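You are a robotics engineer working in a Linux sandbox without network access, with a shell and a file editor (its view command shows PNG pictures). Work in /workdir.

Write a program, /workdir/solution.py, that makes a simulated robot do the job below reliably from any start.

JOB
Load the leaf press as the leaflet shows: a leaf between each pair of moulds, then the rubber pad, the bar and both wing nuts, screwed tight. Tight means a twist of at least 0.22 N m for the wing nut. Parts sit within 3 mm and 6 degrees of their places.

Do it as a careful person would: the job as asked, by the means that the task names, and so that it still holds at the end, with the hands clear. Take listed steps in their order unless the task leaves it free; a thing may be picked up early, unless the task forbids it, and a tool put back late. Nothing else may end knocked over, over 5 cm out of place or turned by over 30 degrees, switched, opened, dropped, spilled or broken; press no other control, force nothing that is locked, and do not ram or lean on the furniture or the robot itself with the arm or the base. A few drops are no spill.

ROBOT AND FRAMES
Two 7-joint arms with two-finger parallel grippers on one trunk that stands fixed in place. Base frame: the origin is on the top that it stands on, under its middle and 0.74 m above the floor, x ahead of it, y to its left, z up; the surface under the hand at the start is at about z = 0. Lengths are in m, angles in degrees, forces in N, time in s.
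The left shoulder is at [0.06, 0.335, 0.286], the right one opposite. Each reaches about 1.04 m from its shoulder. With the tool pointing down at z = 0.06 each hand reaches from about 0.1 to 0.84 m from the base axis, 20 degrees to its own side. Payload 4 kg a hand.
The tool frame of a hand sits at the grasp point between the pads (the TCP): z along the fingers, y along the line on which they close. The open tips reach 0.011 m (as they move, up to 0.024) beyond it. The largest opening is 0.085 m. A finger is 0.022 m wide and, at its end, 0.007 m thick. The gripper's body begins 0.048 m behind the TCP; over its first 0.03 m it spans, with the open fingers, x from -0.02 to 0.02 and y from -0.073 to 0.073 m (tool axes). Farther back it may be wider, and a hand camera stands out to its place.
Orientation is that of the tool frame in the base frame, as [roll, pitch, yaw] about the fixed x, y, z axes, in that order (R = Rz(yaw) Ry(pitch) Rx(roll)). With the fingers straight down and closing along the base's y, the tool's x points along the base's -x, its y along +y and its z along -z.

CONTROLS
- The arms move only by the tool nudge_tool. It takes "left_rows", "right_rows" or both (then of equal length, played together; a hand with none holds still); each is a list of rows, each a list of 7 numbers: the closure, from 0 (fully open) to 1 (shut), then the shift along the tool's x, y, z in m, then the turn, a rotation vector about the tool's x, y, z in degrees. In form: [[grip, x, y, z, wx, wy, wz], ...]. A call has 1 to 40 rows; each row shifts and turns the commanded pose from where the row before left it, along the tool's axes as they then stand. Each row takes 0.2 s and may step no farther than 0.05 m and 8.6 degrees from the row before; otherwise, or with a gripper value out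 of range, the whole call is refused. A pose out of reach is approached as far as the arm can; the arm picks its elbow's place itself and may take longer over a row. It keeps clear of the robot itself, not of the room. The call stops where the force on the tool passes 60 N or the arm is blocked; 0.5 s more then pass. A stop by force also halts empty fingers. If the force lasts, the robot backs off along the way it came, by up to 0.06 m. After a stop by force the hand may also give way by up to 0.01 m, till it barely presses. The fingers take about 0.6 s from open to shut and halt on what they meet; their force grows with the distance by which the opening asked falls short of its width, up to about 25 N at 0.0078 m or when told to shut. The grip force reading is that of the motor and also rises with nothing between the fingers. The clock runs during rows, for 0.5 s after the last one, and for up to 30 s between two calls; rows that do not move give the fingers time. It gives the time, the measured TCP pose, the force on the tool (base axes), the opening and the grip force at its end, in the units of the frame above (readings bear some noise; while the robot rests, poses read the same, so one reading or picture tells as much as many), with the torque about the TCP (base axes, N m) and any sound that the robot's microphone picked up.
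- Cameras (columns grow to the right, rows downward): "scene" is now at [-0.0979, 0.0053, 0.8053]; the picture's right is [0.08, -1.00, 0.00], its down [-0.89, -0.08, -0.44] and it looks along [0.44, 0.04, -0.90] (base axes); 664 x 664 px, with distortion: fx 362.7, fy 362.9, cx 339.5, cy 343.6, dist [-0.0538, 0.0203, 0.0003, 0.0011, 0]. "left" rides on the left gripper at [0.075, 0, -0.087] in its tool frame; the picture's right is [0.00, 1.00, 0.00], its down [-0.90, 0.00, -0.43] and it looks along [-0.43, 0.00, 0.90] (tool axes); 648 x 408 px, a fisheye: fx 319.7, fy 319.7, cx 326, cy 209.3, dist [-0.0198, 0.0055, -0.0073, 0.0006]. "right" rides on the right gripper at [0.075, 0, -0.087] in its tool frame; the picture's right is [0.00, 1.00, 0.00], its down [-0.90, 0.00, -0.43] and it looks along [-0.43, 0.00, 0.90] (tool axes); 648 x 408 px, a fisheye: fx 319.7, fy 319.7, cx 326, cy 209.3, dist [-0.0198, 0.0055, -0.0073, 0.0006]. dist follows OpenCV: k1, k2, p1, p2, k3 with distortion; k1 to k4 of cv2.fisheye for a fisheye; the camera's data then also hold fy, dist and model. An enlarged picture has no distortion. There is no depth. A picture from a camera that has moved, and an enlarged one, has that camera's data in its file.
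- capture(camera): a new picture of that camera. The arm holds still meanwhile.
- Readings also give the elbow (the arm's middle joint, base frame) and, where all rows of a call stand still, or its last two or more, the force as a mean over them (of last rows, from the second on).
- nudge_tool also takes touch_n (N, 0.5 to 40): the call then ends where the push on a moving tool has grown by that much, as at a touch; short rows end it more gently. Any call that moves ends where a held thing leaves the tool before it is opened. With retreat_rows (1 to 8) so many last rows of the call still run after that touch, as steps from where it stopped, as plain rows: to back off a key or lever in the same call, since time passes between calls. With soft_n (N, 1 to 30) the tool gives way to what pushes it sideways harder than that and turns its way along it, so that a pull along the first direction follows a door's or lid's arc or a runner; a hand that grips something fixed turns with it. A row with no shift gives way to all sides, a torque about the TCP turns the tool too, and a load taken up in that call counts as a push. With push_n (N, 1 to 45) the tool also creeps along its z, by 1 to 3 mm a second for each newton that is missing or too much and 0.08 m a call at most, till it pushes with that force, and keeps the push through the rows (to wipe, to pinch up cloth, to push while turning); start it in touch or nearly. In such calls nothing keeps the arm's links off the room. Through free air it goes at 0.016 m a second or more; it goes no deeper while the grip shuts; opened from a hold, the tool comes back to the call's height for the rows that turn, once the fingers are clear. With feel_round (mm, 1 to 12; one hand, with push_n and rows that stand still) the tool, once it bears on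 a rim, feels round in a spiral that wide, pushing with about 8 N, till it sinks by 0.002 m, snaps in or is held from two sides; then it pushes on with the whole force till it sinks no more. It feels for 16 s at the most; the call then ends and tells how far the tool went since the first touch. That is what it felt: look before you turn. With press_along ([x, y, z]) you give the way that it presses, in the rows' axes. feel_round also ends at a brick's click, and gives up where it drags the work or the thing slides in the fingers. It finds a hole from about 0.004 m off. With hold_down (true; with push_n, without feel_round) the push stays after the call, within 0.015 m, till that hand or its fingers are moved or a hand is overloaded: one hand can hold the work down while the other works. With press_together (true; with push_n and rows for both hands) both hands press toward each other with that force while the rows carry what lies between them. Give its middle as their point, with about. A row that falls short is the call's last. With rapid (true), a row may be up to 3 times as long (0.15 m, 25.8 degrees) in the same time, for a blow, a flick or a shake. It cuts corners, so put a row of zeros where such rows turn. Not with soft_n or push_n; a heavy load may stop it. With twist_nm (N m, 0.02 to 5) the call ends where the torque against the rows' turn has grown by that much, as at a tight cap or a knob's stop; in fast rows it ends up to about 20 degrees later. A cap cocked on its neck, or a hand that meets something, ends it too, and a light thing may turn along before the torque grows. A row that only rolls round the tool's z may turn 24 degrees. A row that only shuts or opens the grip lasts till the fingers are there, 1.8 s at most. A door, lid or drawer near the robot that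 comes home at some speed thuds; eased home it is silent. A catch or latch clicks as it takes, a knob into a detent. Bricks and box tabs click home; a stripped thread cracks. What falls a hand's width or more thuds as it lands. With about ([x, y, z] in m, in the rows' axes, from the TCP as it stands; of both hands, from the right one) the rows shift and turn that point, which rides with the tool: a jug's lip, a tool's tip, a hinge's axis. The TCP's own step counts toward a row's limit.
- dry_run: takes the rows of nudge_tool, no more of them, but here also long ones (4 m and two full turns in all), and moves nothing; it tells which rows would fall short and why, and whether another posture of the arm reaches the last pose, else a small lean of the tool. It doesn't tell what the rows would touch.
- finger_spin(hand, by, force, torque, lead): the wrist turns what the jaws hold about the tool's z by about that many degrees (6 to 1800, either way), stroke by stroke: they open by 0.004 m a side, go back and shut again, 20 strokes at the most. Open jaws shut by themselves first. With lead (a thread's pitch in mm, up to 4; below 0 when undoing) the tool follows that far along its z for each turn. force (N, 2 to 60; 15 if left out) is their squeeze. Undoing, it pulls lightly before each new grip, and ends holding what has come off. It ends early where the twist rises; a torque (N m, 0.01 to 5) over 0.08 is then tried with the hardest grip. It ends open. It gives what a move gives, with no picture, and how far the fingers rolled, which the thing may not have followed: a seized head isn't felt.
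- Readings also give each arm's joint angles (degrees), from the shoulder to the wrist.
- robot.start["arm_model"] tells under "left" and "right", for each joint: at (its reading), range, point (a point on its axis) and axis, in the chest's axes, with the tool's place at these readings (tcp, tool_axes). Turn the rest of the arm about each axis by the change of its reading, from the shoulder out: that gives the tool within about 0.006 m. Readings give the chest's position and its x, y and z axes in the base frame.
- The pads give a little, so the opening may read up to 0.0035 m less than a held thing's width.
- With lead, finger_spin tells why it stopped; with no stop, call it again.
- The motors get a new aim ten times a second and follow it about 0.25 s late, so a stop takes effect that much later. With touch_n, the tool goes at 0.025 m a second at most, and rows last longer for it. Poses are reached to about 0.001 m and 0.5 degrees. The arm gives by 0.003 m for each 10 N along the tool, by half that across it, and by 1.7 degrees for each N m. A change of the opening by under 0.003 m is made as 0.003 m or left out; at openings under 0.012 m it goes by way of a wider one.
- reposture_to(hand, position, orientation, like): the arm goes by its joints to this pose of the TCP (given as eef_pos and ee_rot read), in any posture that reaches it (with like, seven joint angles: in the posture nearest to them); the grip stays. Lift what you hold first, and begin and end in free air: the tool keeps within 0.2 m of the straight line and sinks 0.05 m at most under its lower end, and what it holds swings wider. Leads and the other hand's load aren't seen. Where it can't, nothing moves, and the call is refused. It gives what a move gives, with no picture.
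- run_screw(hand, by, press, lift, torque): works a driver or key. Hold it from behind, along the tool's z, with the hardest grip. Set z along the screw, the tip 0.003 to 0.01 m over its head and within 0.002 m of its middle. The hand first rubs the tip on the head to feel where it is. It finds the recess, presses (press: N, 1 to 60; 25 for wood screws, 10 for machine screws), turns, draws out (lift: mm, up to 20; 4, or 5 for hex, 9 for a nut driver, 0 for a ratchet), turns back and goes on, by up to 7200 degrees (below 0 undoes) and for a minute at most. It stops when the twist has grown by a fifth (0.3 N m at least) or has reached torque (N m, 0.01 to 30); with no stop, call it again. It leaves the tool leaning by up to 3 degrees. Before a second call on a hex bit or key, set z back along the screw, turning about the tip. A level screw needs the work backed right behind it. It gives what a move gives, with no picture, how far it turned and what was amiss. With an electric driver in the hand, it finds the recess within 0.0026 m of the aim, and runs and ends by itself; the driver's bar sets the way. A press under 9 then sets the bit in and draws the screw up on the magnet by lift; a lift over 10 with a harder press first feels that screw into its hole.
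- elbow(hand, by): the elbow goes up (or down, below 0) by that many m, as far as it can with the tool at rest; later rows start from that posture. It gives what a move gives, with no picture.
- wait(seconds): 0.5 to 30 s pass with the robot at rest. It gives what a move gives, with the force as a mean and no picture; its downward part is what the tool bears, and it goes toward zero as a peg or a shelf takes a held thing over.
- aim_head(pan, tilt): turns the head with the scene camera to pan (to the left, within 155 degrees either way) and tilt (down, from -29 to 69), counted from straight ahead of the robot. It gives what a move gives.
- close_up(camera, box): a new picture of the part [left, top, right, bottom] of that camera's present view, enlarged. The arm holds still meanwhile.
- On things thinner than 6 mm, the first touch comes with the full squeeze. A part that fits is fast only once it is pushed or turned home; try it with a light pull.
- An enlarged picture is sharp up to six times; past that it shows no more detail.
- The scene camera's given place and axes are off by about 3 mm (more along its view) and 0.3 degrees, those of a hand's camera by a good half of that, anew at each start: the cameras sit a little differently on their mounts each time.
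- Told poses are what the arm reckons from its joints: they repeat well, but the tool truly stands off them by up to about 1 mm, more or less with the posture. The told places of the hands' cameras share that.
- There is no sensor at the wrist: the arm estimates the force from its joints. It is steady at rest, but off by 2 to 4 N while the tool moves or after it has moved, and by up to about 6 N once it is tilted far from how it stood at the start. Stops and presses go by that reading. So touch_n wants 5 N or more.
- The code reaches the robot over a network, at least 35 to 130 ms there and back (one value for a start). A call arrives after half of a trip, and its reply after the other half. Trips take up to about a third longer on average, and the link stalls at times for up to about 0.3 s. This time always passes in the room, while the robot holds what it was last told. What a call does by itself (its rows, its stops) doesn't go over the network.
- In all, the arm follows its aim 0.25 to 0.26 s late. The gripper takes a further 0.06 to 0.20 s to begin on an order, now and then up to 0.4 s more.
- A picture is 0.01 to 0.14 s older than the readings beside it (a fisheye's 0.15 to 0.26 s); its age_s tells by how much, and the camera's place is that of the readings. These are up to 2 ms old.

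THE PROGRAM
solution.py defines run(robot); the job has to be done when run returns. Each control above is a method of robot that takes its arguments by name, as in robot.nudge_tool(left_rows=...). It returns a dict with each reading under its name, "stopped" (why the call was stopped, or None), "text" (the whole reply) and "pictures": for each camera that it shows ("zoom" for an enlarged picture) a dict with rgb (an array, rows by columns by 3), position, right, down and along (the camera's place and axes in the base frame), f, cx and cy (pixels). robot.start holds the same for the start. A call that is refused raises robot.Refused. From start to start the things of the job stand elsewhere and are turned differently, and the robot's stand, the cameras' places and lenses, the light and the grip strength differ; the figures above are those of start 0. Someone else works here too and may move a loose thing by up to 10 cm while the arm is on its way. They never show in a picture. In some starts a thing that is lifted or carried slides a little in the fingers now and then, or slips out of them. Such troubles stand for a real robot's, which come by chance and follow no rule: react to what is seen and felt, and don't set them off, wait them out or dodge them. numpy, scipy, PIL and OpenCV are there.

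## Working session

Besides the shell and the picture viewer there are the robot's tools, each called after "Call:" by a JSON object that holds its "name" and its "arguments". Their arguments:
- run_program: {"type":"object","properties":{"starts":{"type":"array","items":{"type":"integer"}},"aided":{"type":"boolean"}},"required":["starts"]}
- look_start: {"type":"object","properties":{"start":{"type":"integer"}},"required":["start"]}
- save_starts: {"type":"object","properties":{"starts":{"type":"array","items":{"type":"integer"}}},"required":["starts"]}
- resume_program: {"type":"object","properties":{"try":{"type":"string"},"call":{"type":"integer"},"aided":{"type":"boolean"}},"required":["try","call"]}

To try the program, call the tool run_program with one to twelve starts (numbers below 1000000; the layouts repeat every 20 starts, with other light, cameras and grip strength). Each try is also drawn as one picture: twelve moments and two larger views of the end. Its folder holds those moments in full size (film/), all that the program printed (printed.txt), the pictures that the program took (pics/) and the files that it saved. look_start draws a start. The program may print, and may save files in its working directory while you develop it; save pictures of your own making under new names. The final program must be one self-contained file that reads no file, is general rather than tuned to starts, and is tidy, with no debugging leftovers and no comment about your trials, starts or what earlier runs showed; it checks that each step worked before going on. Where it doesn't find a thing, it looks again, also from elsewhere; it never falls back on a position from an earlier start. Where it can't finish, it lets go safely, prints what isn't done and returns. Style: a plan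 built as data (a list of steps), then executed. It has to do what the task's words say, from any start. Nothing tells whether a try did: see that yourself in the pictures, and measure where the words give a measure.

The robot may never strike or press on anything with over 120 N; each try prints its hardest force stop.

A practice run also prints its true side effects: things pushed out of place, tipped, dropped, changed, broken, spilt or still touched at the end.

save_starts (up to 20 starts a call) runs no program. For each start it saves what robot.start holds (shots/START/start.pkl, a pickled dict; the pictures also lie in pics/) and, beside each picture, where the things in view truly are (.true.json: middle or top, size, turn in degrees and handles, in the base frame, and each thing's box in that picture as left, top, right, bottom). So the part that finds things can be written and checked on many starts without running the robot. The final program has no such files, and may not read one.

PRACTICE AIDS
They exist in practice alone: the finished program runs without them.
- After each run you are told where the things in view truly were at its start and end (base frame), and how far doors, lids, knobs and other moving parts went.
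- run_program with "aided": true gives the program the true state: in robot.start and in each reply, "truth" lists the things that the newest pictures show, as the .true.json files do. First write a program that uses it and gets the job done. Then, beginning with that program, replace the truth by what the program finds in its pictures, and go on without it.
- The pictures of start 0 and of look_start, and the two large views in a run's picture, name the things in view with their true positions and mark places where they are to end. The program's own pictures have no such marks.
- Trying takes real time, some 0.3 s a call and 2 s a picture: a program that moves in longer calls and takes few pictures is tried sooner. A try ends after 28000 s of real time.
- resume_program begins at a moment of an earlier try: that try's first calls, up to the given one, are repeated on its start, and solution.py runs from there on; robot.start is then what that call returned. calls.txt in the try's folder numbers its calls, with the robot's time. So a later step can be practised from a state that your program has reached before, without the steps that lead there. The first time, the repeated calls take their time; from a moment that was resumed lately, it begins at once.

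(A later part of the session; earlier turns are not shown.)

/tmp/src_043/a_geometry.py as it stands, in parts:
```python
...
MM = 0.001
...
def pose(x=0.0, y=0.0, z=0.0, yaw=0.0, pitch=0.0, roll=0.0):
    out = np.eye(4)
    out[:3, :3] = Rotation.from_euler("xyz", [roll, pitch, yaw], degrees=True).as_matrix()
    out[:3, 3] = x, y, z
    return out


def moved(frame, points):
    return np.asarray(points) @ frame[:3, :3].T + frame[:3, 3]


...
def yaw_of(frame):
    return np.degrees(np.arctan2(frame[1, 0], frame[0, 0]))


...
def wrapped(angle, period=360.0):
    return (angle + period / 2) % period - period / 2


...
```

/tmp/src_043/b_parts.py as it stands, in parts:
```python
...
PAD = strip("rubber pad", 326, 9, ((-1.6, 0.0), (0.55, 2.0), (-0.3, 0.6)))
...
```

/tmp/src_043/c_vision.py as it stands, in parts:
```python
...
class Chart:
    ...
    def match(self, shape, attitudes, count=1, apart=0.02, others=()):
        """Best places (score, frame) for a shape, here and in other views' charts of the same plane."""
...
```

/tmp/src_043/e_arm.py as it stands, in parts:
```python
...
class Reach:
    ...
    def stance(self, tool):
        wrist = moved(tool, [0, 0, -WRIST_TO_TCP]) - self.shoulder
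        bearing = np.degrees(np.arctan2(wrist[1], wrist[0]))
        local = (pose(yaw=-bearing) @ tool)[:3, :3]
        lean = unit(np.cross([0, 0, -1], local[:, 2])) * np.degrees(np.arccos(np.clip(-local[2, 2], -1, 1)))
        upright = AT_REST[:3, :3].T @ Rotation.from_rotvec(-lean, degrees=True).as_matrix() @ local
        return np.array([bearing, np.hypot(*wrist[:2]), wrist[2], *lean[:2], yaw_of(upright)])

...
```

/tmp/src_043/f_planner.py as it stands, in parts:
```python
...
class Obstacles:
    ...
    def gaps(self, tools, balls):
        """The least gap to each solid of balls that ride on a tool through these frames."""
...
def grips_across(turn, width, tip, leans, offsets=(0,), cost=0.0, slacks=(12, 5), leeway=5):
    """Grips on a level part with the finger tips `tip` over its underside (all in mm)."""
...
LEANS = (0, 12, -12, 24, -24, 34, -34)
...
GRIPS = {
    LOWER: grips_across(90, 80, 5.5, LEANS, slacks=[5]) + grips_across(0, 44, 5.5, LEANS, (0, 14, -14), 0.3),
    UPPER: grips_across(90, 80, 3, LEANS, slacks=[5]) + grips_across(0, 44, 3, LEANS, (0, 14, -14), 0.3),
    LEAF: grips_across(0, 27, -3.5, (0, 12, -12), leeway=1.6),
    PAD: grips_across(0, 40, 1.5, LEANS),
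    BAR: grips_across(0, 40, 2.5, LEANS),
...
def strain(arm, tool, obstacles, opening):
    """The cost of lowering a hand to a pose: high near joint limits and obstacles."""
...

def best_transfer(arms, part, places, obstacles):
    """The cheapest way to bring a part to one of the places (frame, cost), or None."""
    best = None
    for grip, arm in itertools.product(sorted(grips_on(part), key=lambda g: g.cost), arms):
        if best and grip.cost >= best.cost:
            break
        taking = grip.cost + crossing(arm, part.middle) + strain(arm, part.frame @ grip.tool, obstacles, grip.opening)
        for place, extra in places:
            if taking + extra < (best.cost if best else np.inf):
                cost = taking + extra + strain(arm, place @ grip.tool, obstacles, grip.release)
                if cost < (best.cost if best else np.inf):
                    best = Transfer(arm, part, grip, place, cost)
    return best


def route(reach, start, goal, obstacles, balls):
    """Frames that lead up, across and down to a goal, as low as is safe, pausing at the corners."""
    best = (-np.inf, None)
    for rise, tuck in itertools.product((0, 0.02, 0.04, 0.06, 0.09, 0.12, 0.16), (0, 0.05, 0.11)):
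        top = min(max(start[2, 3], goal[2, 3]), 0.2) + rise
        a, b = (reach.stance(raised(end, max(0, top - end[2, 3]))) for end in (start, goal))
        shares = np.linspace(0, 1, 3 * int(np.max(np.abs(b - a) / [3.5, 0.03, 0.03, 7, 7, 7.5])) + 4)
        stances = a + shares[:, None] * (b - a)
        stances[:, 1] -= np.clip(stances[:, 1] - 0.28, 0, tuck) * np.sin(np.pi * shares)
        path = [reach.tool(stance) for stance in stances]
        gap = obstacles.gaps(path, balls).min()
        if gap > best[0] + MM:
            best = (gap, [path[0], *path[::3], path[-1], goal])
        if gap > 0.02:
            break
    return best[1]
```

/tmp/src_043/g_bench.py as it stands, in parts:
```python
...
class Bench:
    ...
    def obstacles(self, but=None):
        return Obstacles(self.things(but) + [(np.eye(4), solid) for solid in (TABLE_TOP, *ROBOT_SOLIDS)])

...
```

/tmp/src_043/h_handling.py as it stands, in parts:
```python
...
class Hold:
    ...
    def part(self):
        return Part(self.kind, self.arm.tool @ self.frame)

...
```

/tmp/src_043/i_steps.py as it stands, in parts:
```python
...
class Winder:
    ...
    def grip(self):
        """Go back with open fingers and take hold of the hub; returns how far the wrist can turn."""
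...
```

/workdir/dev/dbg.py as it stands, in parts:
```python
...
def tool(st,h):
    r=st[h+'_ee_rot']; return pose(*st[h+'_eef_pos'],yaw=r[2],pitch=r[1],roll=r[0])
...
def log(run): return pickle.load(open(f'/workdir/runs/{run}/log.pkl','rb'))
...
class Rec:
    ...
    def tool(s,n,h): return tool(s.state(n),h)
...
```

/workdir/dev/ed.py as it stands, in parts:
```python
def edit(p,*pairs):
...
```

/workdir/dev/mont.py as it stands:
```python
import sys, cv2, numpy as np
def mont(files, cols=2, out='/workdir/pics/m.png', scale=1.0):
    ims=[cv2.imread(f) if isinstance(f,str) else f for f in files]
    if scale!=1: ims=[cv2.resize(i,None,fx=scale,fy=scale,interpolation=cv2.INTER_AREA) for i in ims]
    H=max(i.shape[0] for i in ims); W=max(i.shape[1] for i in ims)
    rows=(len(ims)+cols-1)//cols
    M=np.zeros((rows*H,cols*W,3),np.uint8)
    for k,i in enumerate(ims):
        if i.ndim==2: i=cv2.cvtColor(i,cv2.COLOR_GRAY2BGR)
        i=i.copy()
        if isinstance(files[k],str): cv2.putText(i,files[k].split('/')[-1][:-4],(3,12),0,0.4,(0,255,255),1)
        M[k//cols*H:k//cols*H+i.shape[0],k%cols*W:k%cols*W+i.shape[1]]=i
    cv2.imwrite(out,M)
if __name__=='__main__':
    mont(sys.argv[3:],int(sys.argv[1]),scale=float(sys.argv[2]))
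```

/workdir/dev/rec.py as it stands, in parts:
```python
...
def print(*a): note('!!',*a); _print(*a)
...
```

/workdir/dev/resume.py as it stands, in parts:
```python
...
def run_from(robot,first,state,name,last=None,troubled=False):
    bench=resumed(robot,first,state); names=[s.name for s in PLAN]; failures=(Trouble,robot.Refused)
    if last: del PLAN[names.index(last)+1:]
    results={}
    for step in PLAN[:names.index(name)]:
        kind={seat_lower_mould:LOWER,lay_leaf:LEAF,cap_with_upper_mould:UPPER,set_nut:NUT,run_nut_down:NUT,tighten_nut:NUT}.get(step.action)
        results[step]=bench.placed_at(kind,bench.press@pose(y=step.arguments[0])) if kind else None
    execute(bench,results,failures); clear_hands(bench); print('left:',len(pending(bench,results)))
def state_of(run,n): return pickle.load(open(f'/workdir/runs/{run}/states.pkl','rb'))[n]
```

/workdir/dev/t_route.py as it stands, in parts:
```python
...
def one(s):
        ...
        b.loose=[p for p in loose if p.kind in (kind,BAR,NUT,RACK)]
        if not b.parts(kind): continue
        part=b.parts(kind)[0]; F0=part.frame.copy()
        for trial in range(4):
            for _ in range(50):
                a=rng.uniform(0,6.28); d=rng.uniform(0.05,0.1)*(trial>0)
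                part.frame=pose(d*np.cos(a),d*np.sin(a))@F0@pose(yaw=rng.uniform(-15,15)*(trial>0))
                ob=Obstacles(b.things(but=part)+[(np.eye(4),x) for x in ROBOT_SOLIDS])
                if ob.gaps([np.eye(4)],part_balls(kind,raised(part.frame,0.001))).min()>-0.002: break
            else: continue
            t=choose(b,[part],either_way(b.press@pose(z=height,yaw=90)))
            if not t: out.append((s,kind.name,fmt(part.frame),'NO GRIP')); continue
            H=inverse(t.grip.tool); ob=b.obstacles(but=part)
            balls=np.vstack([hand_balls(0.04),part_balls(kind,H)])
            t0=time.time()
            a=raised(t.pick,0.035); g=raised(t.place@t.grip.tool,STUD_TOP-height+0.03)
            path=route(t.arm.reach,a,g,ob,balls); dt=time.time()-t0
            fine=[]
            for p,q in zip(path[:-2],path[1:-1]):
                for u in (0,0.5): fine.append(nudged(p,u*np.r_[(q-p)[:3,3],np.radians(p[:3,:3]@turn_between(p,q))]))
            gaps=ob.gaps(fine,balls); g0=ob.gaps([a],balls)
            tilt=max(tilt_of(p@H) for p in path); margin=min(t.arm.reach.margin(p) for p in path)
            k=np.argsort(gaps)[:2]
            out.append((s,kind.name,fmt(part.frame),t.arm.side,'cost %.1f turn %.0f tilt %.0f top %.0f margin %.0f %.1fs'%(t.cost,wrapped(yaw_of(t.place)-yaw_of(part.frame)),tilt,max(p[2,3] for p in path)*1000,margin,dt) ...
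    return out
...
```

```bash
cd /workdir; grep -n -B12 -A26 "!! lay leaf" runs/043_start84/log.txt | cut -c1-200; grep -n -B8 -A22 "!!" runs/043_start87/log.txt | cut -c1-200
```

```text
48-127   lowered [ 0.05 -0.05 -0.07] [1.8, 1.7, 1.8]
49-131   mould [-0.3 -0.4 0.0 | 0.1 t0.0] 0.77
50-131   leaf [0.1 1.0 0.0 | 0.4 t0.0] 0.95
51-131 lay leaf 2
52-131   left grip 27 lean 0 cost 2.7 [468.7 265.3 18.0 | -0.6 t0.0]
53-134   sighted [2.7 3.6 0.0 | 3.5 t0.0] 0.96
54-139   sighted [-0.1 0.1 0.0 | 0.1 t0.0] 0.95
55-145   in hand [-0.5 -0.1 -0.9 | -0.1 t1.1] [-0.    1.13 -0.11] 0.99 [0.0 -0.1 -0.1 | -0.1 t0.0] 0.99
56-145   mould [0.2 -0.7 0.0 | 0.1 t0.0] 0.98
57-147   lowered [-0.    0.39 -0.04] [1.0, 0.2, 1.9]
58-151   mould [0.2 -0.7 0.0 | 0.0 t0.0] 0.83
59-151   leaf [-3.0 -3.7 0.0 | 0.8 t0.0] 0.40
60:151 !! lay leaf 2: the leaf is not on its mould
61-169   speck [ 485.21 -335.76   10.  ] [481.8 -339.7 0.0 | -10.1 t0.0] 0.81
62-170   speck [ 569.25 -359.62   10.  ] [562.7 -362.5 0.0 | 177.5 t0.0] 0.76
63-170   upper mould [381.0 -416.4 0.0 | 13.0 t0.0] [165.7 -287.0 0.0 | 165.5 t0.0] [343.9 -322.2 0.0 | 2.4 t0.0] [270.3 -433.5 0.0 | 25.1 t0.0]
64-170   leaf [475.8 98.1 18.0 | -4.4 t0.0] [473.0 153.4 18.0 | -2.5 t0.0]
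65-170   rack [477.0 186.8 0.0 | 93.5 t0.0]
66-170   rubber pad [182.7 -80.2 0.0 | 70.6 t0.0]
67-170   bar [474.6 -132.8 0.0 | 82.2 t0.0]
68-170   wing nut [481.8 -339.7 0.0 | -10.1 t0.0] [562.7 -362.5 0.0 | 177.5 t0.0]
69-170 lay leaf 2
70-173   mould [-0.2 -0.2 0.0 | 0.0 t0.0] 0.81
71-173   leaf [0.0 -5.5 0.0 | -0.1 t0.0] 0.92
72-173   mould [-0.2 -0.2 0.0 | 0.0 t0.0] 0.81
73-173   leaf [0.0 -5.5 0.0 | -0.1 t0.0] 0.92
74-185   mould [0.1 0.9 0.0 | -0.2 t0.0] 0.81
75-185   leaf [-0.2 -1.5 0.0 | 0.4 t0.0] 0.98
76-185 lay leaf 3
77-185   left grip 27 lean 0 cost 1.4 [475.8 98.1 18.0 | -4.4 t0.0]
78-190   sighted [4.3 3.6 0.0 | 7.4 t0.0] 0.96
79-195   sighted [0.1 0.1 0.0 | -0.0 t0.0] 0.97
80-201   in hand [-0.5 -0.0 -0.9 | 0.2 t1.1] [-0.01  1.12  0.2 ] 0.99 [-0.1 -0.0 -0.2 | 0.2 t0.0] 0.99
81-201   mould [-0.1 -0.5 0.0 | 0.1 t0.0] 0.96
82-203   lowered [-0.26  0.09  0.45] [0.4, -0.4, 0.7]
83-207   mould [0.1 -0.5 0.0 | -0.1 t0.0] 0.87
84-207   leaf [-0.3 0.0 0.0 | -0.7 t0.0] 0.97
85-207 lay leaf 4
86-207   left grip 27 lean 0 cost 1.4 [473.0 153.4 18.0 | -2.5 t0.0]
11- 23   rubber pad [225.3 -48.9 0.0 | 89.6 t0.0]
12- 23   bar [490.0 -74.0 0.0 | 88.6 t0.0]
13- 23   wing nut [510.0 -297.2 9.6 | -45.2 t90.0] [385.1 -276.3 0.0 | 168.3 t0.0]
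14- 23 seat lower mould 1
15- 23   left grip 80 lean 0 cost 1.4 [376.1 370.8 0.0 | 104.8 t0.0]
16- 26   sighted [-1.0 2.3 0.0 | -0.1 t0.0] 0.93
17- 33   sighted [-0.1 0.4 0.0 | 0.1 t0.0] 0.88
18- 39   opening 0.0717 19.1
19: 39 !! seat lower mould 1: the lower mould is not held as it should be
20- 56   speck [ 502.37 -298.49   10.  ] [510.0 -297.2 9.6 | -45.3 t90.0] 0.83
21- 57   speck [ 391.39 -274.42   10.  ] [385.1 -276.3 0.0 | 168.3 t0.0] 0.83
22- 57   lower mould [379.4 217.5 0.0 | 2.5 t0.0] [281.4 201.2 0.0 | 4.6 t0.0] [172.4 189.4 0.0 | 3.4 t0.0]
23- 57   upper mould [291.3 -283.7 0.0 | 5.0 t0.0] [252.3 -371.3 0.0 | 34.4 t0.0] [162.5 -280.0 0.0 | 170.0 t0.0] [391.9 -403.9 0.0 | 169.1 t0.0]
24- 57   leaf [478.5 190.2 18.0 | 175.5 t0.0] [488.6 300.6 18.0 | 171.1 t0.0] [474.5 133.2 18.0 | 173.1 t0.0] [484.5 244.1 18.0 | 176.7 t0.0]
25- 57   rack [486.6 220.9 0.0 | 85.3 t0.0]
26- 57   rubber pad [225.3 -48.9 0.0 | 89.6 t0.0]
27- 57   bar [490.0 -74.0 0.0 | 88.6 t0.0]
28- 57   wing nut [510.0 -297.2 9.6 | -45.3 t90.0] [385.1 -276.3 0.0 | 168.3 t0.0]
29- 63   hunted [338.6 73.9 15.9 | 0.2 t0.3] floor 15.8 0.95
30- 63   left grip 80 lean 15 cost 3.3 [338.6 73.9 15.9 | 0.2 t0.3]
31- 66   sighted [-0.4 -0.5 0.0 | 0.2 t0.0] 0.89
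32- 84   put down [-0.02  0.41 -0.15]
33- 93   hunted [360.4 360.5 -0.2 | 29.7 t1.9] floor -1.5 0.73
34- 93 seat lower mould 1
35- 93   left grip 80 lean 0 cost 1.5 [360.0 360.7 0.0 | 29.8 t0.0]
36- 96   sighted [0.1 -0.1 0.0 | -0.0 t0.0] 0.92
37-100   sighted [-0.1 0.4 0.0 | 0.1 t0.0] 0.93
38-106   in hand [0.1 0.3 0.1 | 0.0 t0.2] [ 0.16 -0.02  0.03] 0.95 [0.1 0.1 0.2 | 0.0 t0.0] 0.95
39-110   lowered True [ 0.07 -0.24  0.27] [0.2, 1.1, -0.3]
40-114   placed [0.5 -0.9 0.2 | -0.0 t0.2] corner 0.4 0.99
41-114 seat lower mould 2
--
254-800   nut on stud [337.5 121.6 66.2 | -101.5 t0.0] [0.1 0.3 -0.2 | 0.1 t0.0] 0.88
255-806   turned 7 True [337.2 121.8 96.6 | 48.0 t179.8] [1.7, -0.7, -0.2] -0.06 0.0182
256-807   turned 1 False [337.3 121.8 96.6 | 47.4 t179.8] [1.0, -0.5, 1.7] 0.37 0.0182
257-808   turned 1 False [337.4 121.9 96.6 | 46.2 t179.9] [0.9, -0.5, 2.0] 0.49 0.0182
258-809   turned 1 False [337.5 122.0 96.6 | 45.3 t180.0] [0.8, -0.5, 0.1] 0.47 0.0182
259-810   turned 1 False [337.6 122.1 96.6 | 44.2 t179.9] [0.9, -0.9, 1.5] 0.67 0.0189
260-815   turned 0 True [337.5 122.0 96.8 | 44.6 t179.9] [0.5, -1.1, -0.8] 0.78 0.0182
261-820   nut on stud [337.2 121.6 66.3 | -102.8 t0.0] [0.1 -0.2 -0.2 | 10.1 t0.0] 0.86
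262:830 !! The press is loaded and both wing nuts are tight.
```

```bash
cd /workdir; grep -h "!!" runs/0{21,24,36,41,42,43}_*/log.txt | sed 's/^ *[0-9]* !! //; s/mould [0-9]/mould/; s/leaf [0-9]/leaf/; s/left \|right //g' | sort | uniq -c | sort -rn | cut -c1-170 | head -40; ls -d runs/0{21,24,36,41,42,43}_* | wc -l; for f in runs/0{17,18,21,24,36,41,42,43}_*/log.txt; do grep -H "^ *[0-9]*   \(rubber pad\|bar\) \[" $f | awk -F: '{print $1, $2}' | awk '{k=($3=="bar")?"bar":"pad"; x=(k=="bar")?$4:$5; y=(k=="bar")?$5:$6; gsub(/\[/,"",x); if(!(k in X)){X[k]=x;Y[k]=y} else if((x-X[k])^2+(y-Y[k])^2>400){print $0, "from", X[k], Y[k]; X[k]=x;Y[k]=y}}'; done
```

```text
     43 The press is loaded and both wing nuts are tight.
     16 lay leaf: the leaf does not stay in its pocket
     15 put on upper mould: the upper mould is no longer where it was
     14 seat lower mould: the lower mould is no longer where it was
     13 put on the rubber pad: no rubber pad is to be found
     10 put on the wing nut: the hand was stopped on its way
     10 put on the wing nut: the hand fell short
      8 seat lower mould: the lower mould is not held as it should be
      7 seat lower mould: the hand was stopped on its way
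      7 put on the wing nut: the wing nut is no longer where it was
      6 put on upper mould: the upper mould is not held as it should be
      6 look over the bench: the press could not be measured
      5 seat lower mould: the hand was stopped
      5 run down the wing nut: the wing nut is not on its stud
      4 put on the wing nut: the wing nut is not held as it should be
      4 put on the bar: the bar does not go over both studs
      4 Not done: put on the wing nut; run down the wing nut; tighten the wing nut; tighten the wing nut; make sure that the wing nut is still tight
      3 seat lower mould: no lower mould lies where it can be gripped
      3 seat lower mould: no lower mould is to be found
      3 put on the rubber pad: the rubber pad does not go over both studs
      3 put on the bar: the bar is no longer where it was
      3 Not done: put on the rubber pad; put on the bar; put on the wing nut; run down the wing nut; put on the wing nut; run down the wing nut; tighten the wing nut; tig
      2 put on the rubber pad: the rubber pad is no longer where it was
      2 put on the rubber pad: the hand was stopped on its way
      2 put on the bar: the hand was stopped on its way
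      2 put on the bar: the fingers met something on the way to the bar
      2 Not done: seat lower mould; lay leaf; lay leaf 2; lay leaf 3; lay leaf 4; put on upper mould 1; put on upper mould 2; put on upper mould 3; put on upper mould 4; 
      2 Not done: put on upper mould; put on upper mould 2; put on upper mould 3; put on upper mould 4; put on the rubber pad; put on the bar; put on the wing nut; run do
      1 tighten the wing nut: the wing nut is not on its stud
      1 seat lower mould: the lower mould does not sit in its place
      1 seat lower mould: the fingers met something on the way to the lower mould
      1 run down the wing nut: the wing nut does not run on the thread
      1 put on upper mould: the upper mould does not stay face up
      1 put on upper mould: the upper mould does not sit in its place
      1 put on upper mould: the hand was stopped on its way
      1 put on the rubber pad: the rubber pad sticks on the studs
      1 put on the rubber pad: the rubber pad does not sit in its place
      1 put on the rubber pad: the rubber pad cannot be made out in the fingers
      1 lay leaf: the leaf is not on its mould
      1 clearing the hands: the hand was stopped on its way
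60
runs/017_start37/log.txt 379   rubber pad [306.0 42.5 0.0 | 90.2 t0.0] from 146.8 56.8
runs/021_start36/log.txt 349   rubber pad [184.8 -28.9 0.0 | 93.0 t0.0] from 246.2 -68.1
runs/036_start51/log.txt 477   bar [471.0 -13.3 0.0 | 91.3 t0.0] from 466.5 -34.5
runs/041_start61/log.txt 379   bar [455.9 -152.8 0.0 | 82.5 t0.0] from 454.2 -114.8
runs/041_start69/log.txt 433   bar [463.9 -90.6 0.0 | 89.5 t0.0] from 454.7 -9.7
runs/042_start74/log.txt 443   bar [436.9 -19.8 0.0 | 96.6 t0.0] from 463.2 -16.7
runs/043_start82/log.txt 371   rubber pad [85.8 64.3 0.0 | 111.2 t0.0] from 158.6 121.4
```

```bash
cd /workdir; cat > /tmp/a.py <<'EOF'
exec(open('/workdir/dev/dbg.py').read())
import re,os
C=Counter()
for run in sorted(glob.glob('/workdir/runs/04[123]_*')):
    R=Rec(os.path.basename(run)); side=None
    for l in open(run+'/log.txt'):
        m=re.match(r'\s*(\d+) put on the (rubber pad|bar)',l)
        if m: kind=m.group(2)
        m=re.match(r'\s*(\d+)   (left|right) grip',l)
        if m: side=m.group(2)
        m=re.match(r'\s*(\d+)   wiggled',l)
        if m:
            T=R.tool(int(m.group(1)),side); cam=moved(T,[0.075,0,0])-T[:3,3]
            C[kind,side,'camera '+('left' if cam[1]>0 else 'right'),'lean %d'%(round(np.degrees(np.arcsin(T[1,2]))/12)*12)]+=1
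for k,v in sorted(C.items()): print(k,v)
EOF
python3 /tmp/a.py
```

```text
('bar', 'left', 'camera right', 'lean 0') 2
('bar', 'right', 'camera left', 'lean 0') 13
('bar', 'right', 'camera right', 'lean 0') 12
('rubber pad', 'left', 'camera left', 'lean -12') 9
('rubber pad', 'left', 'camera right', 'lean 12') 4
('rubber pad', 'right', 'camera left', 'lean -12') 4
('rubber pad', 'right', 'camera left', 'lean 0') 1
('rubber pad', 'right', 'camera right', 'lean 12') 10
```

```bash
cd /workdir; python3 - <<'EOF'
exec(open('dev/ed.py').read())
edit('f_planner.py',
("""        for place, extra in places:
            if taking + extra < (best.cost if best else np.inf):
                cost = taking + extra + strain(arm, place @ grip.tool, obstacles, grip.release)
""","""        for place, extra in places:
            cost = taking + extra + swinging(part, place)
            if cost < (best.cost if best else np.inf):
                cost += strain(arm, place @ grip.tool, obstacles, grip.release)
"""),
('''def best_transfer(''','''def swinging(part, place):
    """The cost of swinging a part round, which takes much room if it is long."""
    return (part.kind.length * wrapped(yaw_of(place) - yaw_of(part.frame)) / 20) ** 2


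def best_transfer('''),
("    best = (-np.inf, None)\n","    best = (np.inf, None)\n"),
("""        gap = obstacles.gaps(path, balls).min()
        if gap > best[0] + MM:
            best = (gap, [path[0], *path[::3], path[-1], goal])
        if gap > 0.02:
            break
""","""        risk = np.linalg.norm(np.maximum(0.02 - obstacles.gaps(path, balls), 0))
        if risk < best[0] - 0.5 * MM:
            best = (risk, [path[0], *path[::3], path[-1], goal])
        if risk < 0.5 * MM:
            break
"""))
EOF
sed -i 's/>-0.002: break/>0.0005 and Obstacles(b.things(but=part)).gaps([np.eye(4)],part_balls(kind,raised(part.frame,0.007))).min()>0.004: break/' dev/t_route.py
sed -i 's/if ob.gaps(\[np.eye(4)\],part_balls(kind,raised(part.frame,0.001))).min()>0.0005 and /if ob.gaps([np.eye(4)],part_balls(kind,raised(part.frame,0.007))).min()>0.005 and /' dev/t_route.py; grep -n "break" dev/t_route.py; time python3 dev/t_route.py
```

```text
25:                if ob.gaps([np.eye(4)],part_balls(kind,raised(part.frame,0.007))).min()>0.005 and Obstacles(b.things(but=part)).gaps([np.eye(4)],part_balls(kind,raised(part.frame,0.007))).min()>0.004: break
0 rubber pad [117.1 -25.6 0.0 | -102.7 t0.0] right cost 4.9 turn 13 tilt 0 top 140 margin 47 7.2s gap [ 1. 31.] at start [  1. 162.] [ -3 -39]
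2 rubber pad [116.9 55.8 0.0 | -87.5 t0.0] left cost 2.8 turn -2 tilt 0 top 142 margin 45 5.2s gap [ 3. 30.] at start [  3. 148.] [ -3 -39]
2 rubber pad [94.0 48.1 0.0 | -71.5 t0.0] right cost 11.0 turn -18 tilt 0 top 142 margin 9 4.8s gap [ 2. 31.] at start [  2. 118.] [ -3 -38]
3 rubber pad [114.1 -40.4 0.0 | -95.9 t0.0] right cost 5.2 turn 6 tilt 0 top 140 margin 47 6.7s gap [ 1. 31.] at start [  1. 164.] [ -3 -39]
4 rubber pad [89.4 -104.8 0.0 | -110.7 t0.0] right cost 2.2 turn 20 tilt 1 top 142 margin 47 5.2s gap [11. 16.] at start [11. 16.] [-3 -1]
4 rubber pad [100.0 -41.1 0.0 | -95.5 t0.0] NO GRIP
5 rubber pad [96.5 40.4 0.0 | -80.1 t0.0] NO GRIP
7 rubber pad [131.8 -80.7 0.0 | -82.2 t0.0] right cost 1.9 turn -7 tilt 0 top 142 margin 48 5.2s gap [ 9. 31.] at start [  9. 166.] [ -3 -38]
7 bar [418.2 -5.9 0.0 | -89.3 t0.0] NO GRIP
8 rubber pad [121.6 67.2 0.0 | -102.8 t0.0] left cost 4.4 turn 13 tilt 0 top 140 margin 40 4.9s gap [ 3. 31.] at start [  3. 160.] [ -3 -38]
8 rubber pad [123.5 49.3 0.0 | -98.3 t0.0] left cost 2.1 turn 8 tilt 0 top 142 margin 41 6.7s gap [ 6. 31.] at start [  6. 117.] [ -3 -39]
9 rubber pad [162.6 136.9 0.0 | -74.6 t0.0] left cost 2.5 turn -16 tilt 0 top 142 margin 46 4.5s gap [ 7. 31.] at start [  7. 112.] [ -2 -39]
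9 rubber pad [98.4 21.9 0.0 | -80.3 t0.0] NO GRIP
10 rubber pad [108.0 -16.0 0.0 | -61.2 t0.0] left cost 3.2 turn -29 tilt 2 top 142 margin 43 7.1s gap [12. 27.] at start [ 12. 237.] [ -3 -39]
12 rubber pad [127.7 53.2 0.0 | -91.2 t0.0] left cost 1.9 turn 0 tilt 0 top 142 margin 48 6.5s gap [12. 31.] at start [ 12. 181.] [ -3 -39]
17 rubber pad [130.2 105.4 0.0 | -110.7 t0.0] right cost 12.6 turn 21 tilt 0 top 140 margin 7 26.7s gap [-41.  31.] at start [ 10. 191.] [ -3 -38]
17 bar [373.0 -114.3 0.0 | -86.5 t0.0] NO GRIP
17 of 160 turned over 90: 0 tilt>10: 0
real	2m29.605s
user	4m23.022s
sys	0m2.780s
```

```bash
cd /workdir; python3 - <<'EOF'
exec(open('dev/ed.py').read())
edit('f_planner.py',
(("def swinging(part, place):","def best_transfer("),'''def swinging(arm, part, grip, place):
    """The cost of swinging a part round, which takes much room if it is long."""
    before, after = (arm.reach.stance(frame @ grip.tool)[5] for frame in (part.frame, place))
    return (part.kind.length * (after - before) / 20) ** 2


'''),
("""            cost = taking + extra + swinging(part, place)
            if cost < (best.cost if best else np.inf):
                cost += strain(arm, place @ grip.tool, obstacles, grip.release)
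""","""            if taking + extra < (best.cost if best else np.inf):
                cost = taking + extra + swinging(arm, part, grip, place)
                cost += strain(arm, place @ grip.tool, obstacles, grip.release)
"""),
("PAD: grips_across(0, 40, 1.5, LEANS),","PAD: grips_across(0, 40, 1.5, LEANS, (0, 80, -80)),"))
EOF
sed -n '/^def swinging/,/^def route/p' dev/src/f_planner.py; sed -i "s/t.arm.side,'cost/t.arm.side+'%+.0f'%(t.grip.tool[0,3]*1000),'cost/" dev/t_route.py; time python3 dev/t_route.py
```

```text
def swinging(arm, part, grip, place):
    """The cost of swinging a part round, which takes much room if it is long."""
    before, after = (arm.reach.stance(frame @ grip.tool)[5] for frame in (part.frame, place))
    return (part.kind.length * (after - before) / 20) ** 2


def best_transfer(arms, part, places, obstacles):
    """The cheapest way to bring a part to one of the places (frame, cost), or None."""
    best = None
    for grip, arm in itertools.product(sorted(grips_on(part), key=lambda g: g.cost), arms):
        if best and grip.cost >= best.cost:
            break
        taking = grip.cost + crossing(arm, part.middle) + strain(arm, part.frame @ grip.tool, obstacles, grip.opening)
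        for place, extra in places:
            if taking + extra < (best.cost if best else np.inf):
                cost = taking + extra + swinging(arm, part, grip, place)
                cost += strain(arm, place @ grip.tool, obstacles, grip.release)
                if cost < (best.cost if best else np.inf):
                    best = Transfer(arm, part, grip, place, cost)
    return best


def route(reach, start, goal, obstacles, balls):
0 rubber pad [117.1 -25.6 0.0 | -102.7 t0.0] left-5 cost 5.1 turn 13 tilt 0 top 142 margin 51 10.1s gap [ 1. 31.] at start [  1. 169.] [ -3 -38]
2 rubber pad [116.9 55.8 0.0 | -87.5 t0.0] left+5 cost 3.0 turn -2 tilt 0 top 142 margin 45 5.1s gap [ 3. 30.] at start [  3. 148.] [ -3 -39]
2 rubber pad [94.0 48.1 0.0 | -71.5 t0.0] right-9 cost 10.9 turn -18 tilt 0 top 142 margin 9 5.3s gap [ 2. 31.] at start [  2. 118.] [ -3 -38]
3 rubber pad [114.1 -40.4 0.0 | -95.9 t0.0] right-0 cost 5.7 turn 6 tilt 0 top 140 margin 47 7.0s gap [ 1. 31.] at start [  1. 164.] [ -3 -39]
4 rubber pad [89.4 -104.8 0.0 | -110.7 t0.0] right-5 cost 2.8 turn 20 tilt 1 top 142 margin 47 6.7s gap [11. 16.] at start [11. 16.] [-3 -1]
4 rubber pad [100.0 -41.1 0.0 | -95.5 t0.0] NO GRIP
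7 rubber pad [131.8 -80.7 0.0 | -82.2 t0.0] right-5 cost 1.9 turn -7 tilt 0 top 142 margin 48 6.5s gap [ 9. 31.] at start [  9. 166.] [ -3 -38]
7 bar [418.2 -5.9 0.0 | -89.3 t0.0] NO GRIP
8 rubber pad [121.6 67.2 0.0 | -102.8 t0.0] left+0 cost 4.4 turn 13 tilt 0 top 140 margin 40 5.2s gap [ 3. 31.] at start [  3. 160.] [ -3 -38]
8 rubber pad [123.5 49.3 0.0 | -98.3 t0.0] left+5 cost 2.1 turn 8 tilt 0 top 142 margin 41 6.8s gap [ 6. 31.] at start [  6. 117.] [ -3 -39]
9 rubber pad [162.6 136.9 0.0 | -74.6 t0.0] left+5 cost 2.6 turn -16 tilt 0 top 142 margin 46 6.4s gap [ 7. 31.] at start [  7. 112.] [ -2 -39]
9 rubber pad [98.4 21.9 0.0 | -80.3 t0.0] right-75 cost 10.9 turn -10 tilt 0 top 142 margin 32 8.3s gap [ 3. 31.] at start [  3. 199.] [ -3 -39]
10 rubber pad [108.0 -16.0 0.0 | -61.2 t0.0] left+9 cost 3.6 turn -29 tilt 2 top 142 margin 43 4.1s gap [12. 27.] at start [ 12. 237.] [ -3 -39]
12 rubber pad [127.7 53.2 0.0 | -91.2 t0.0] left+5 cost 2.0 turn 0 tilt 0 top 142 margin 48 5.2s gap [12. 31.] at start [ 12. 181.] [ -3 -39]
17 rubber pad [130.2 105.4 0.0 | -110.7 t0.0] left-71 cost 11.3 turn 21 tilt 0 top 142 margin 38 6.7s gap [10. 31.] at start [10. 82.] [ -3 -39]
17 bar [373.0 -114.3 0.0 | -86.5 t0.0] NO GRIP
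16 of 160 turned over 90: 0 tilt>10: 0
real	2m47.218s
user	4m37.023s
sys	0m3.159s
```

```bash
cd /workdir; cat dev/resume.py dev/x18.py dev/rec.py dev/build.sh; grep -n "put on the rubber pad" runs/043_start{82,83,85}/log.txt | head -4; sed -n 338,343p runs/043_start82/calls.txt | cut -c1-150
```

```text
def resumed(robot,first,state):
    old=pickle.load(open(f'/workdir/runs/{first}/rec.pkl','rb')); new=dict(robot.start); new.pop('pictures',None)
    robot.start={**old,**new}
    bench=Bench(robot); m,bench.press,bench.leaflet,loose,placed=state[:5]
    for a,x in zip(bench.arms,m): a.mount=x; a.closure=float(np.clip(1-a.opening/WIDEST,0,1))
    bench.loose=[Part(KINDS[n],f) for n,f in loose]; bench.placed=[Part(KINDS[n],f) for n,f in placed]
    return bench
def run_from(robot,first,state,name,last=None,troubled=False):
    bench=resumed(robot,first,state); names=[s.name for s in PLAN]; failures=(Trouble,robot.Refused)
    if last: del PLAN[names.index(last)+1:]
    results={}
    for step in PLAN[:names.index(name)]:
        kind={seat_lower_mould:LOWER,lay_leaf:LEAF,cap_with_upper_mould:UPPER,set_nut:NUT,run_nut_down:NUT,tighten_nut:NUT}.get(step.action)
        results[step]=bench.placed_at(kind,bench.press@pose(y=step.arguments[0])) if kind else None
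    execute(bench,results,failures); clear_hands(bench); print('left:',len(pending(bench,results)))
def state_of(run,n): return pickle.load(open(f'/workdir/runs/{run}/states.pkl','rb'))[n]
def run(robot):
    first='036_start60'
    old=Bench.search
    def search(bench,kind):
        return old(bench,kind)
    st=list(state_of(first,317)); st[3]=[p for p in st[3] if p[0]!='rubber pad']
    run_from(robot,first,st,'put on the rubber pad','put on the bar')
import pickle, traceback
np.set_printoptions(precision=2,suppress=True,linewidth=170)
def fmt(F): return '[%.1f %.1f %.1f | %.1f t%.1f]'%(*(F[:3,3]*1000),yaw_of(F),tilt_of(F))
KINDS={k.name:k for k in (LOWER,UPPER,LEAF,PAD,BAR,RACK,NUT)}
STATES={}
def save(bench):
    STATES[REC[0].n]=([a.mount for a in bench.arms],bench.press,bench.leaflet,[(p.kind.name,p.frame.copy()) for p in bench.loose],[(p.kind.name,p.frame.copy()) for p in bench.placed],[a.closure for a in bench.arms])
    pickle.dump(STATES,open('states.pkl','wb'))
class Recorder:
    def __init__(s,robot):
        s.robot=robot; s.start=robot.start; s.Refused=robot.Refused; s.n=0; s.f=open('rec.pkl','wb'); s.dump(dict(robot.start))
    def dump(s,o): pickle.dump(o,s.f); s.f.flush()
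    def __getattr__(s,name):
        def call(**k):
            s.n+=1
            try: o=getattr(s.robot,name)(**k)
            except s.Refused as e: s.dump((name,k,str(e))); raise
            s.dump((name,k,dict(o)))
            for l in o['text'].split('\n'):
                if 'sound' in l or 'heard' in l: note('  SOUND',l)
            return o
        return call
_print=print; REC=[None]
def note(*a):
    with open('log.txt','a') as f: _print('%3d'%(REC[0].n if REC[0] else 0),*a,file=f)
def print(*a): note('!!',*a); _print(*a)
_run=run
def run(robot):
    REC[0]=Recorder(robot)
    try: _run(REC[0])
    except Exception: note(traceback.format_exc()); _print(traceback.format_exc()[-300:])
#!/bin/bash
# usage: dev/build.sh [extra.py ...]   (no extras: final build, with the debug lines stripped)
cd /workdir
python3 - "$@" <<'P'
import glob,sys,re
parts=[open(f).read().strip('\n') for f in sorted(glob.glob('dev/src/*.py'))+sys.argv[1:]]
text='\n\n\n'.join(parts)+'\n'
if len(sys.argv)==1:
    text=''.join(l for l in text.splitlines(True) if not (l.strip().startswith('note(') or l.rstrip().endswith('#dbg')))
open('solution.py','w').write(text)
P
python3 -m py_compile solution.py && wc -l solution.py
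runs/043_start82/log.txt:112:340 put on the rubber pad
runs/043_start82/log.txt:117:354 !! put on the rubber pad: the rubber pad is no longer where it was
runs/043_start82/log.txt:124:371 put on the rubber pad
runs/043_start82/log.txt:130:385 !! put on the rubber pad: the right hand was stopped on its way
338 558.5 s nudge_tool
339 559.6 s wait
340 559.7 s close_up
341 565.1 s nudge_tool
342 566.2 s wait
343 568.2 s reposture_to
```

```bash
cd /workdir; grep -n "put on the rubber pad" runs/043_start83/log.txt; cat > dev/x19.py <<'EOF'
def run(robot):
    first='043_start82'
    st=list(state_of(first,340)); st[3]=[p if p[0]!='rubber pad' else (p[0],pose(0.0858,0.0643,0,111.2)) for p in st[3]]
    run_from(robot,first,st,'put on the rubber pad','put on the bar')
EOF
dev/build.sh dev/resume.py dev/x19.py dev/rec.py
```

```text
111:321 put on the rubber pad
2145 solution.py
```

Call:
{"name": "resume_program", "arguments": {"try": "043_start82", "call": 371}}

```text
start 82: the program ran to its end; ended at 764 s after 98 calls; force stops 0; side effects: none; picture: runs/044_start82/film.png
truly, at the start (base frame, m): lower mould middle [0.218, 0.324, 0.011], turned -87.0 degrees; leaf blank middle [0.433, 0.418, 0.019], turned -90.0 degrees; upper mould middle [0.118, -0.159, 0.006], turned -27.0 degrees; lower mould middle [0.186, 0.432, 0.011], turned -92.0 degrees; leaf blank middle [0.433, 0.362, 0.019], turned -90.0 degrees; upper mould middle [0.225, -0.191, 0.006], turned -51.0 degrees; lower mould middle [0.33, 0.332, 0.011], turned -104.0 degrees; leaf blank middle [0.433, 0.306, 0.019], turned -90.0 degrees; upper mould middle [0.331, -0.186, 0.006], turned -86.0 degrees; lower mould middle [0.34, 0.427, 0.011], turned -71.0 degrees; leaf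 blank middle [0.433, 0.25, 0.019], turned -90.0 degrees; upper mould middle [0.263, -0.29, 0.006], turned -71.0 degrees; rubber pad middle [0.16, 0.121, 0.005], turned -77.0 degrees; press bar middle [0.397, 0.036, 0.008], turned -96.0 degrees; wing nut middle [0.47, -0.218, 0.012], turned 12.0 degrees; wing nut middle [0.345, -0.299, 0.01], turned 94.0 degrees
truly, at the end (base frame, m): lower mould middle [0.289, 0.107, 0.027], turned -90.0 degrees; upper mould middle [0.289, 0.041, 0.036], turned -90.0 degrees; lower mould middle [0.289, 0.041, 0.027], turned -90.0 degrees; upper mould middle [0.288, -0.024, 0.036], turned -90.0 degrees; lower mould middle [0.288, -0.024, 0.027], turned 90.0 degrees; upper mould middle [0.289, 0.173, 0.036], turned 90.0 degrees; lower mould middle [0.288, 0.173, 0.027], turned 90.0 degrees; upper mould middle [0.289, 0.107, 0.036], turned -90.0 degrees; rubber pad middle [0.289, 0.073, 0.046], turned -90.0 degrees; press bar middle [0.288, 0.074, 0.059], turned -90.0 degrees; wing nut middle [0.47, -0.218, 0.012], turned 12.0 degrees; wing nut middle [0.345, -0.299, 0.01], turned 94.0 degrees; leaf rest middle [0.433, 0.334, 0.009], turned -90.0 degrees; green stock box middle [0.598, 0.524, 0.029], turned -88.0 degrees; leaflet middle [0.584, 0.066, 0.133], turned -90.0 degrees; brown stock box middle [0.612, -0.7, 0.029], turned -91.0 degrees
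left: 0
```

```bash
cd /workdir; cat runs/044_start82/log.txt | cut -c1-200 | head -20; cat > dev/x20.py <<'EOF'
def run(robot):
    first='043_start83'
    GRIPS[PAD]=[g for g in GRIPS[PAD] if abs(g.tool[0,3])>0.05]
    run_from(robot,first,state_of(first,321),'put on the rubber pad','put on the rubber pad')
EOF
dev/build.sh dev/resume.py dev/x20.py dev/rec.py
```

```text
  0 put on the rubber pad
  0   right grip 40 lean 24 cost 10.4 [85.8 64.3 0.0 | 111.2 t0.0]
  5   sighted [-1.4 -1.7 0.0 | -0.1 t0.0] 0.97
  5   hole 0.0 0.90
 13   sighted [0.0 0.3 0.0 | 0.1 t0.0] 0.97
 21   stud [-0.   -0.62  0.  ] 0.70
 24   in hand [2.7 -0.1 -1.5 | 0.1 t0.7] [-0.    0.74  0.14] 0.98 [-0.0 -0.1 -1.0 | 0.1 t0.0] 0.98
 25   hole 1.2 0.88
 32   wiggled False [ 0.12 -0.97 -6.45] [-0.5, 1.7, -0.7]
 35   in hand [-0.2 0.0 -0.4 | -0.1 t0.3] [ 0.    0.31 -0.12] 0.98 [-0.0 0.0 -0.1 | -0.1 t0.0] 0.98
 35   ends [-12.79 -11.24] [-0.6, -0.4, -1.1]
 36   lowered True [ 0.   -0.3  20.18] [-0.2, -2.3, 1.8]
 37   felt stopped in row 2 (right hand): it sank and bears again, or is held from two sides; the commanded pose is now the measured one [ 1.5  -0.3  -1.02] [-1.0, -2.0, 1.1]
 41   placed [-2.4 -1.9 -1.2 | -0.2 t0.2] corner -0.7 0.98
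 41 put on the bar
 41   left grip 40 lean 0 cost 0.9 [395.5 37.0 0.0 | 84.3 t0.0]
 48   sighted [-0.1 -1.2 0.0 | 0.2 t0.0] 0.96
 48   hole 0.0 0.92
 57   sighted [0.0 0.2 0.0 | 0.0 t0.0] 0.94
 65   stud [ 0.   -1.53  0.  ] 0.80
2145 solution.py
```

Call:
{"name": "resume_program", "arguments": {"try": "043_start83", "call": 321}}

```text
start 83: the program ran to its end; ended at 570 s after 49 calls; force stops 0; side effects: none; picture: runs/045_start83/film.png
truly, at the start (base frame, m): lower mould middle [0.259, 0.136, 0.011], turned -91.0 degrees; leaf blank middle [0.462, 0.228, 0.019], turned -85.0 degrees; upper mould middle [0.224, -0.321, 0.006], turned -81.0 degrees; lower mould middle [0.144, 0.195, 0.011], turned -117.0 degrees; leaf blank middle [0.467, 0.173, 0.019], turned -85.0 degrees; upper mould middle [0.225, -0.406, 0.006], turned 1.0 degrees; lower mould middle [0.361, 0.158, 0.011], turned -99.0 degrees; leaf blank middle [0.471, 0.117, 0.019], turned -85.0 degrees; upper mould middle [0.325, -0.323, 0.006], turned -92.0 degrees; lower mould middle [0.272, 0.293, 0.011], turned -98.0 degrees; leaf blank middle [0.476, 0.061, 0.019], turned -85.0 degrees; upper mould middle [0.328, -0.449, 0.006], turned -110.0 degrees; rubber pad middle [0.186, -0.074, 0.005], turned -103.0 degrees; press bar middle [0.474, -0.15, 0.008], turned -91.0 degrees; wing nut middle [0.419, -0.374, 0.012], turned -46.0 degrees; wing nut middle [0.42, -0.476, 0.01], turned 2.0 degrees
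truly, at the end (base frame, m): lower mould middle [0.338, -0.175, 0.027], turned -90.0 degrees; leaf blank middle [0.339, 0.023, 0.029], turned -89.0 degrees; upper mould middle [0.337, -0.11, 0.036], turned -90.0 degrees; lower mould middle [0.337, -0.11, 0.027], turned 90.0 degrees; leaf blank middle [0.339, -0.174, 0.029], turned -90.0 degrees; upper mould middle [0.339, -0.042, 0.036], turned -90.0 degrees; lower mould middle [0.338, 0.022, 0.027], turned 90.0 degrees; leaf blank middle [0.338, -0.043, 0.029], turned 90.0 degrees; upper mould middle [0.338, -0.175, 0.036], turned -90.0 degrees; lower mould middle [0.339, -0.042, 0.027], turned -90.0 degrees; leaf blank middle [0.337, -0.108, 0.029], turned -90.0 degrees; upper mould middle [0.339, 0.023, 0.036], turned 90.0 degrees; rubber pad middle [0.339, -0.076, 0.047], turned -90.0 degrees; press bar middle [0.474, -0.15, 0.008], turned -91.0 degrees; wing nut middle [0.419, -0.374, 0.012], turned -46.0 degrees; wing nut middle [0.42, -0.476, 0.01], turned 2.0 degrees
left: 0
```

```bash
cd /workdir; cat runs/045_start83/log.txt | cut -c1-220 | head -60
```

```text
  0 put on the rubber pad
  0   right grip 40 lean 0 cost 9.7 [187.1 -74.1 0.0 | 76.8 t0.0]
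  5   sighted [-1.2 1.4 0.0 | -0.1 t0.0] 0.97
  5   hole 0.0 0.89
 11   sighted [-0.2 -0.4 0.0 | -0.0 t0.0] 0.97
 19   stud [0.   0.61 0.  ] 0.85
 22   in hand [0.3 0.4 0.6 | 0.1 t0.0] [-0.   -0.    0.05] 0.98 [0.3 0.4 0.6 | 0.1 t0.0] 0.98
 23   hole 1.2 0.88
 25   wiggled False [-0.19 -1.42 -5.58] [-3.3, 1.8, -2.4]
 28   in hand [-1.3 -0.0 1.1 | 0.0 t0.8] [-0.    0.8   0.01] 0.98 [0.2 -0.1 -0.6 | 0.0 t0.0] 0.91
 28   ends [-12.94  -7.28] [-4.7, 0.1, 1.5]
 29   lowered True [-0.1   0.2  22.29] [-2.8, 0.3, -0.1]
 30   felt stopped in row 2 (right hand): it sank and bears again, or is held from two sides; the commanded pose is now the measured one [-2.    1.4   2.79] [0.1, -1.5, 1.5]
 31   lowered False [-0.5   1.3   1.09] [-3.7, 0.9, 7.6]
 35   placed [-0.8 1.3 0.2 | -0.4 t0.0] corner 0.2 0.87
 49 !! left: 0
```

```bash
cd /workdir; dev/build.sh dev/rec.py; ls runs | tail -3
```

```text
2121 solution.py
043_start88
044_start82
045_start83
```

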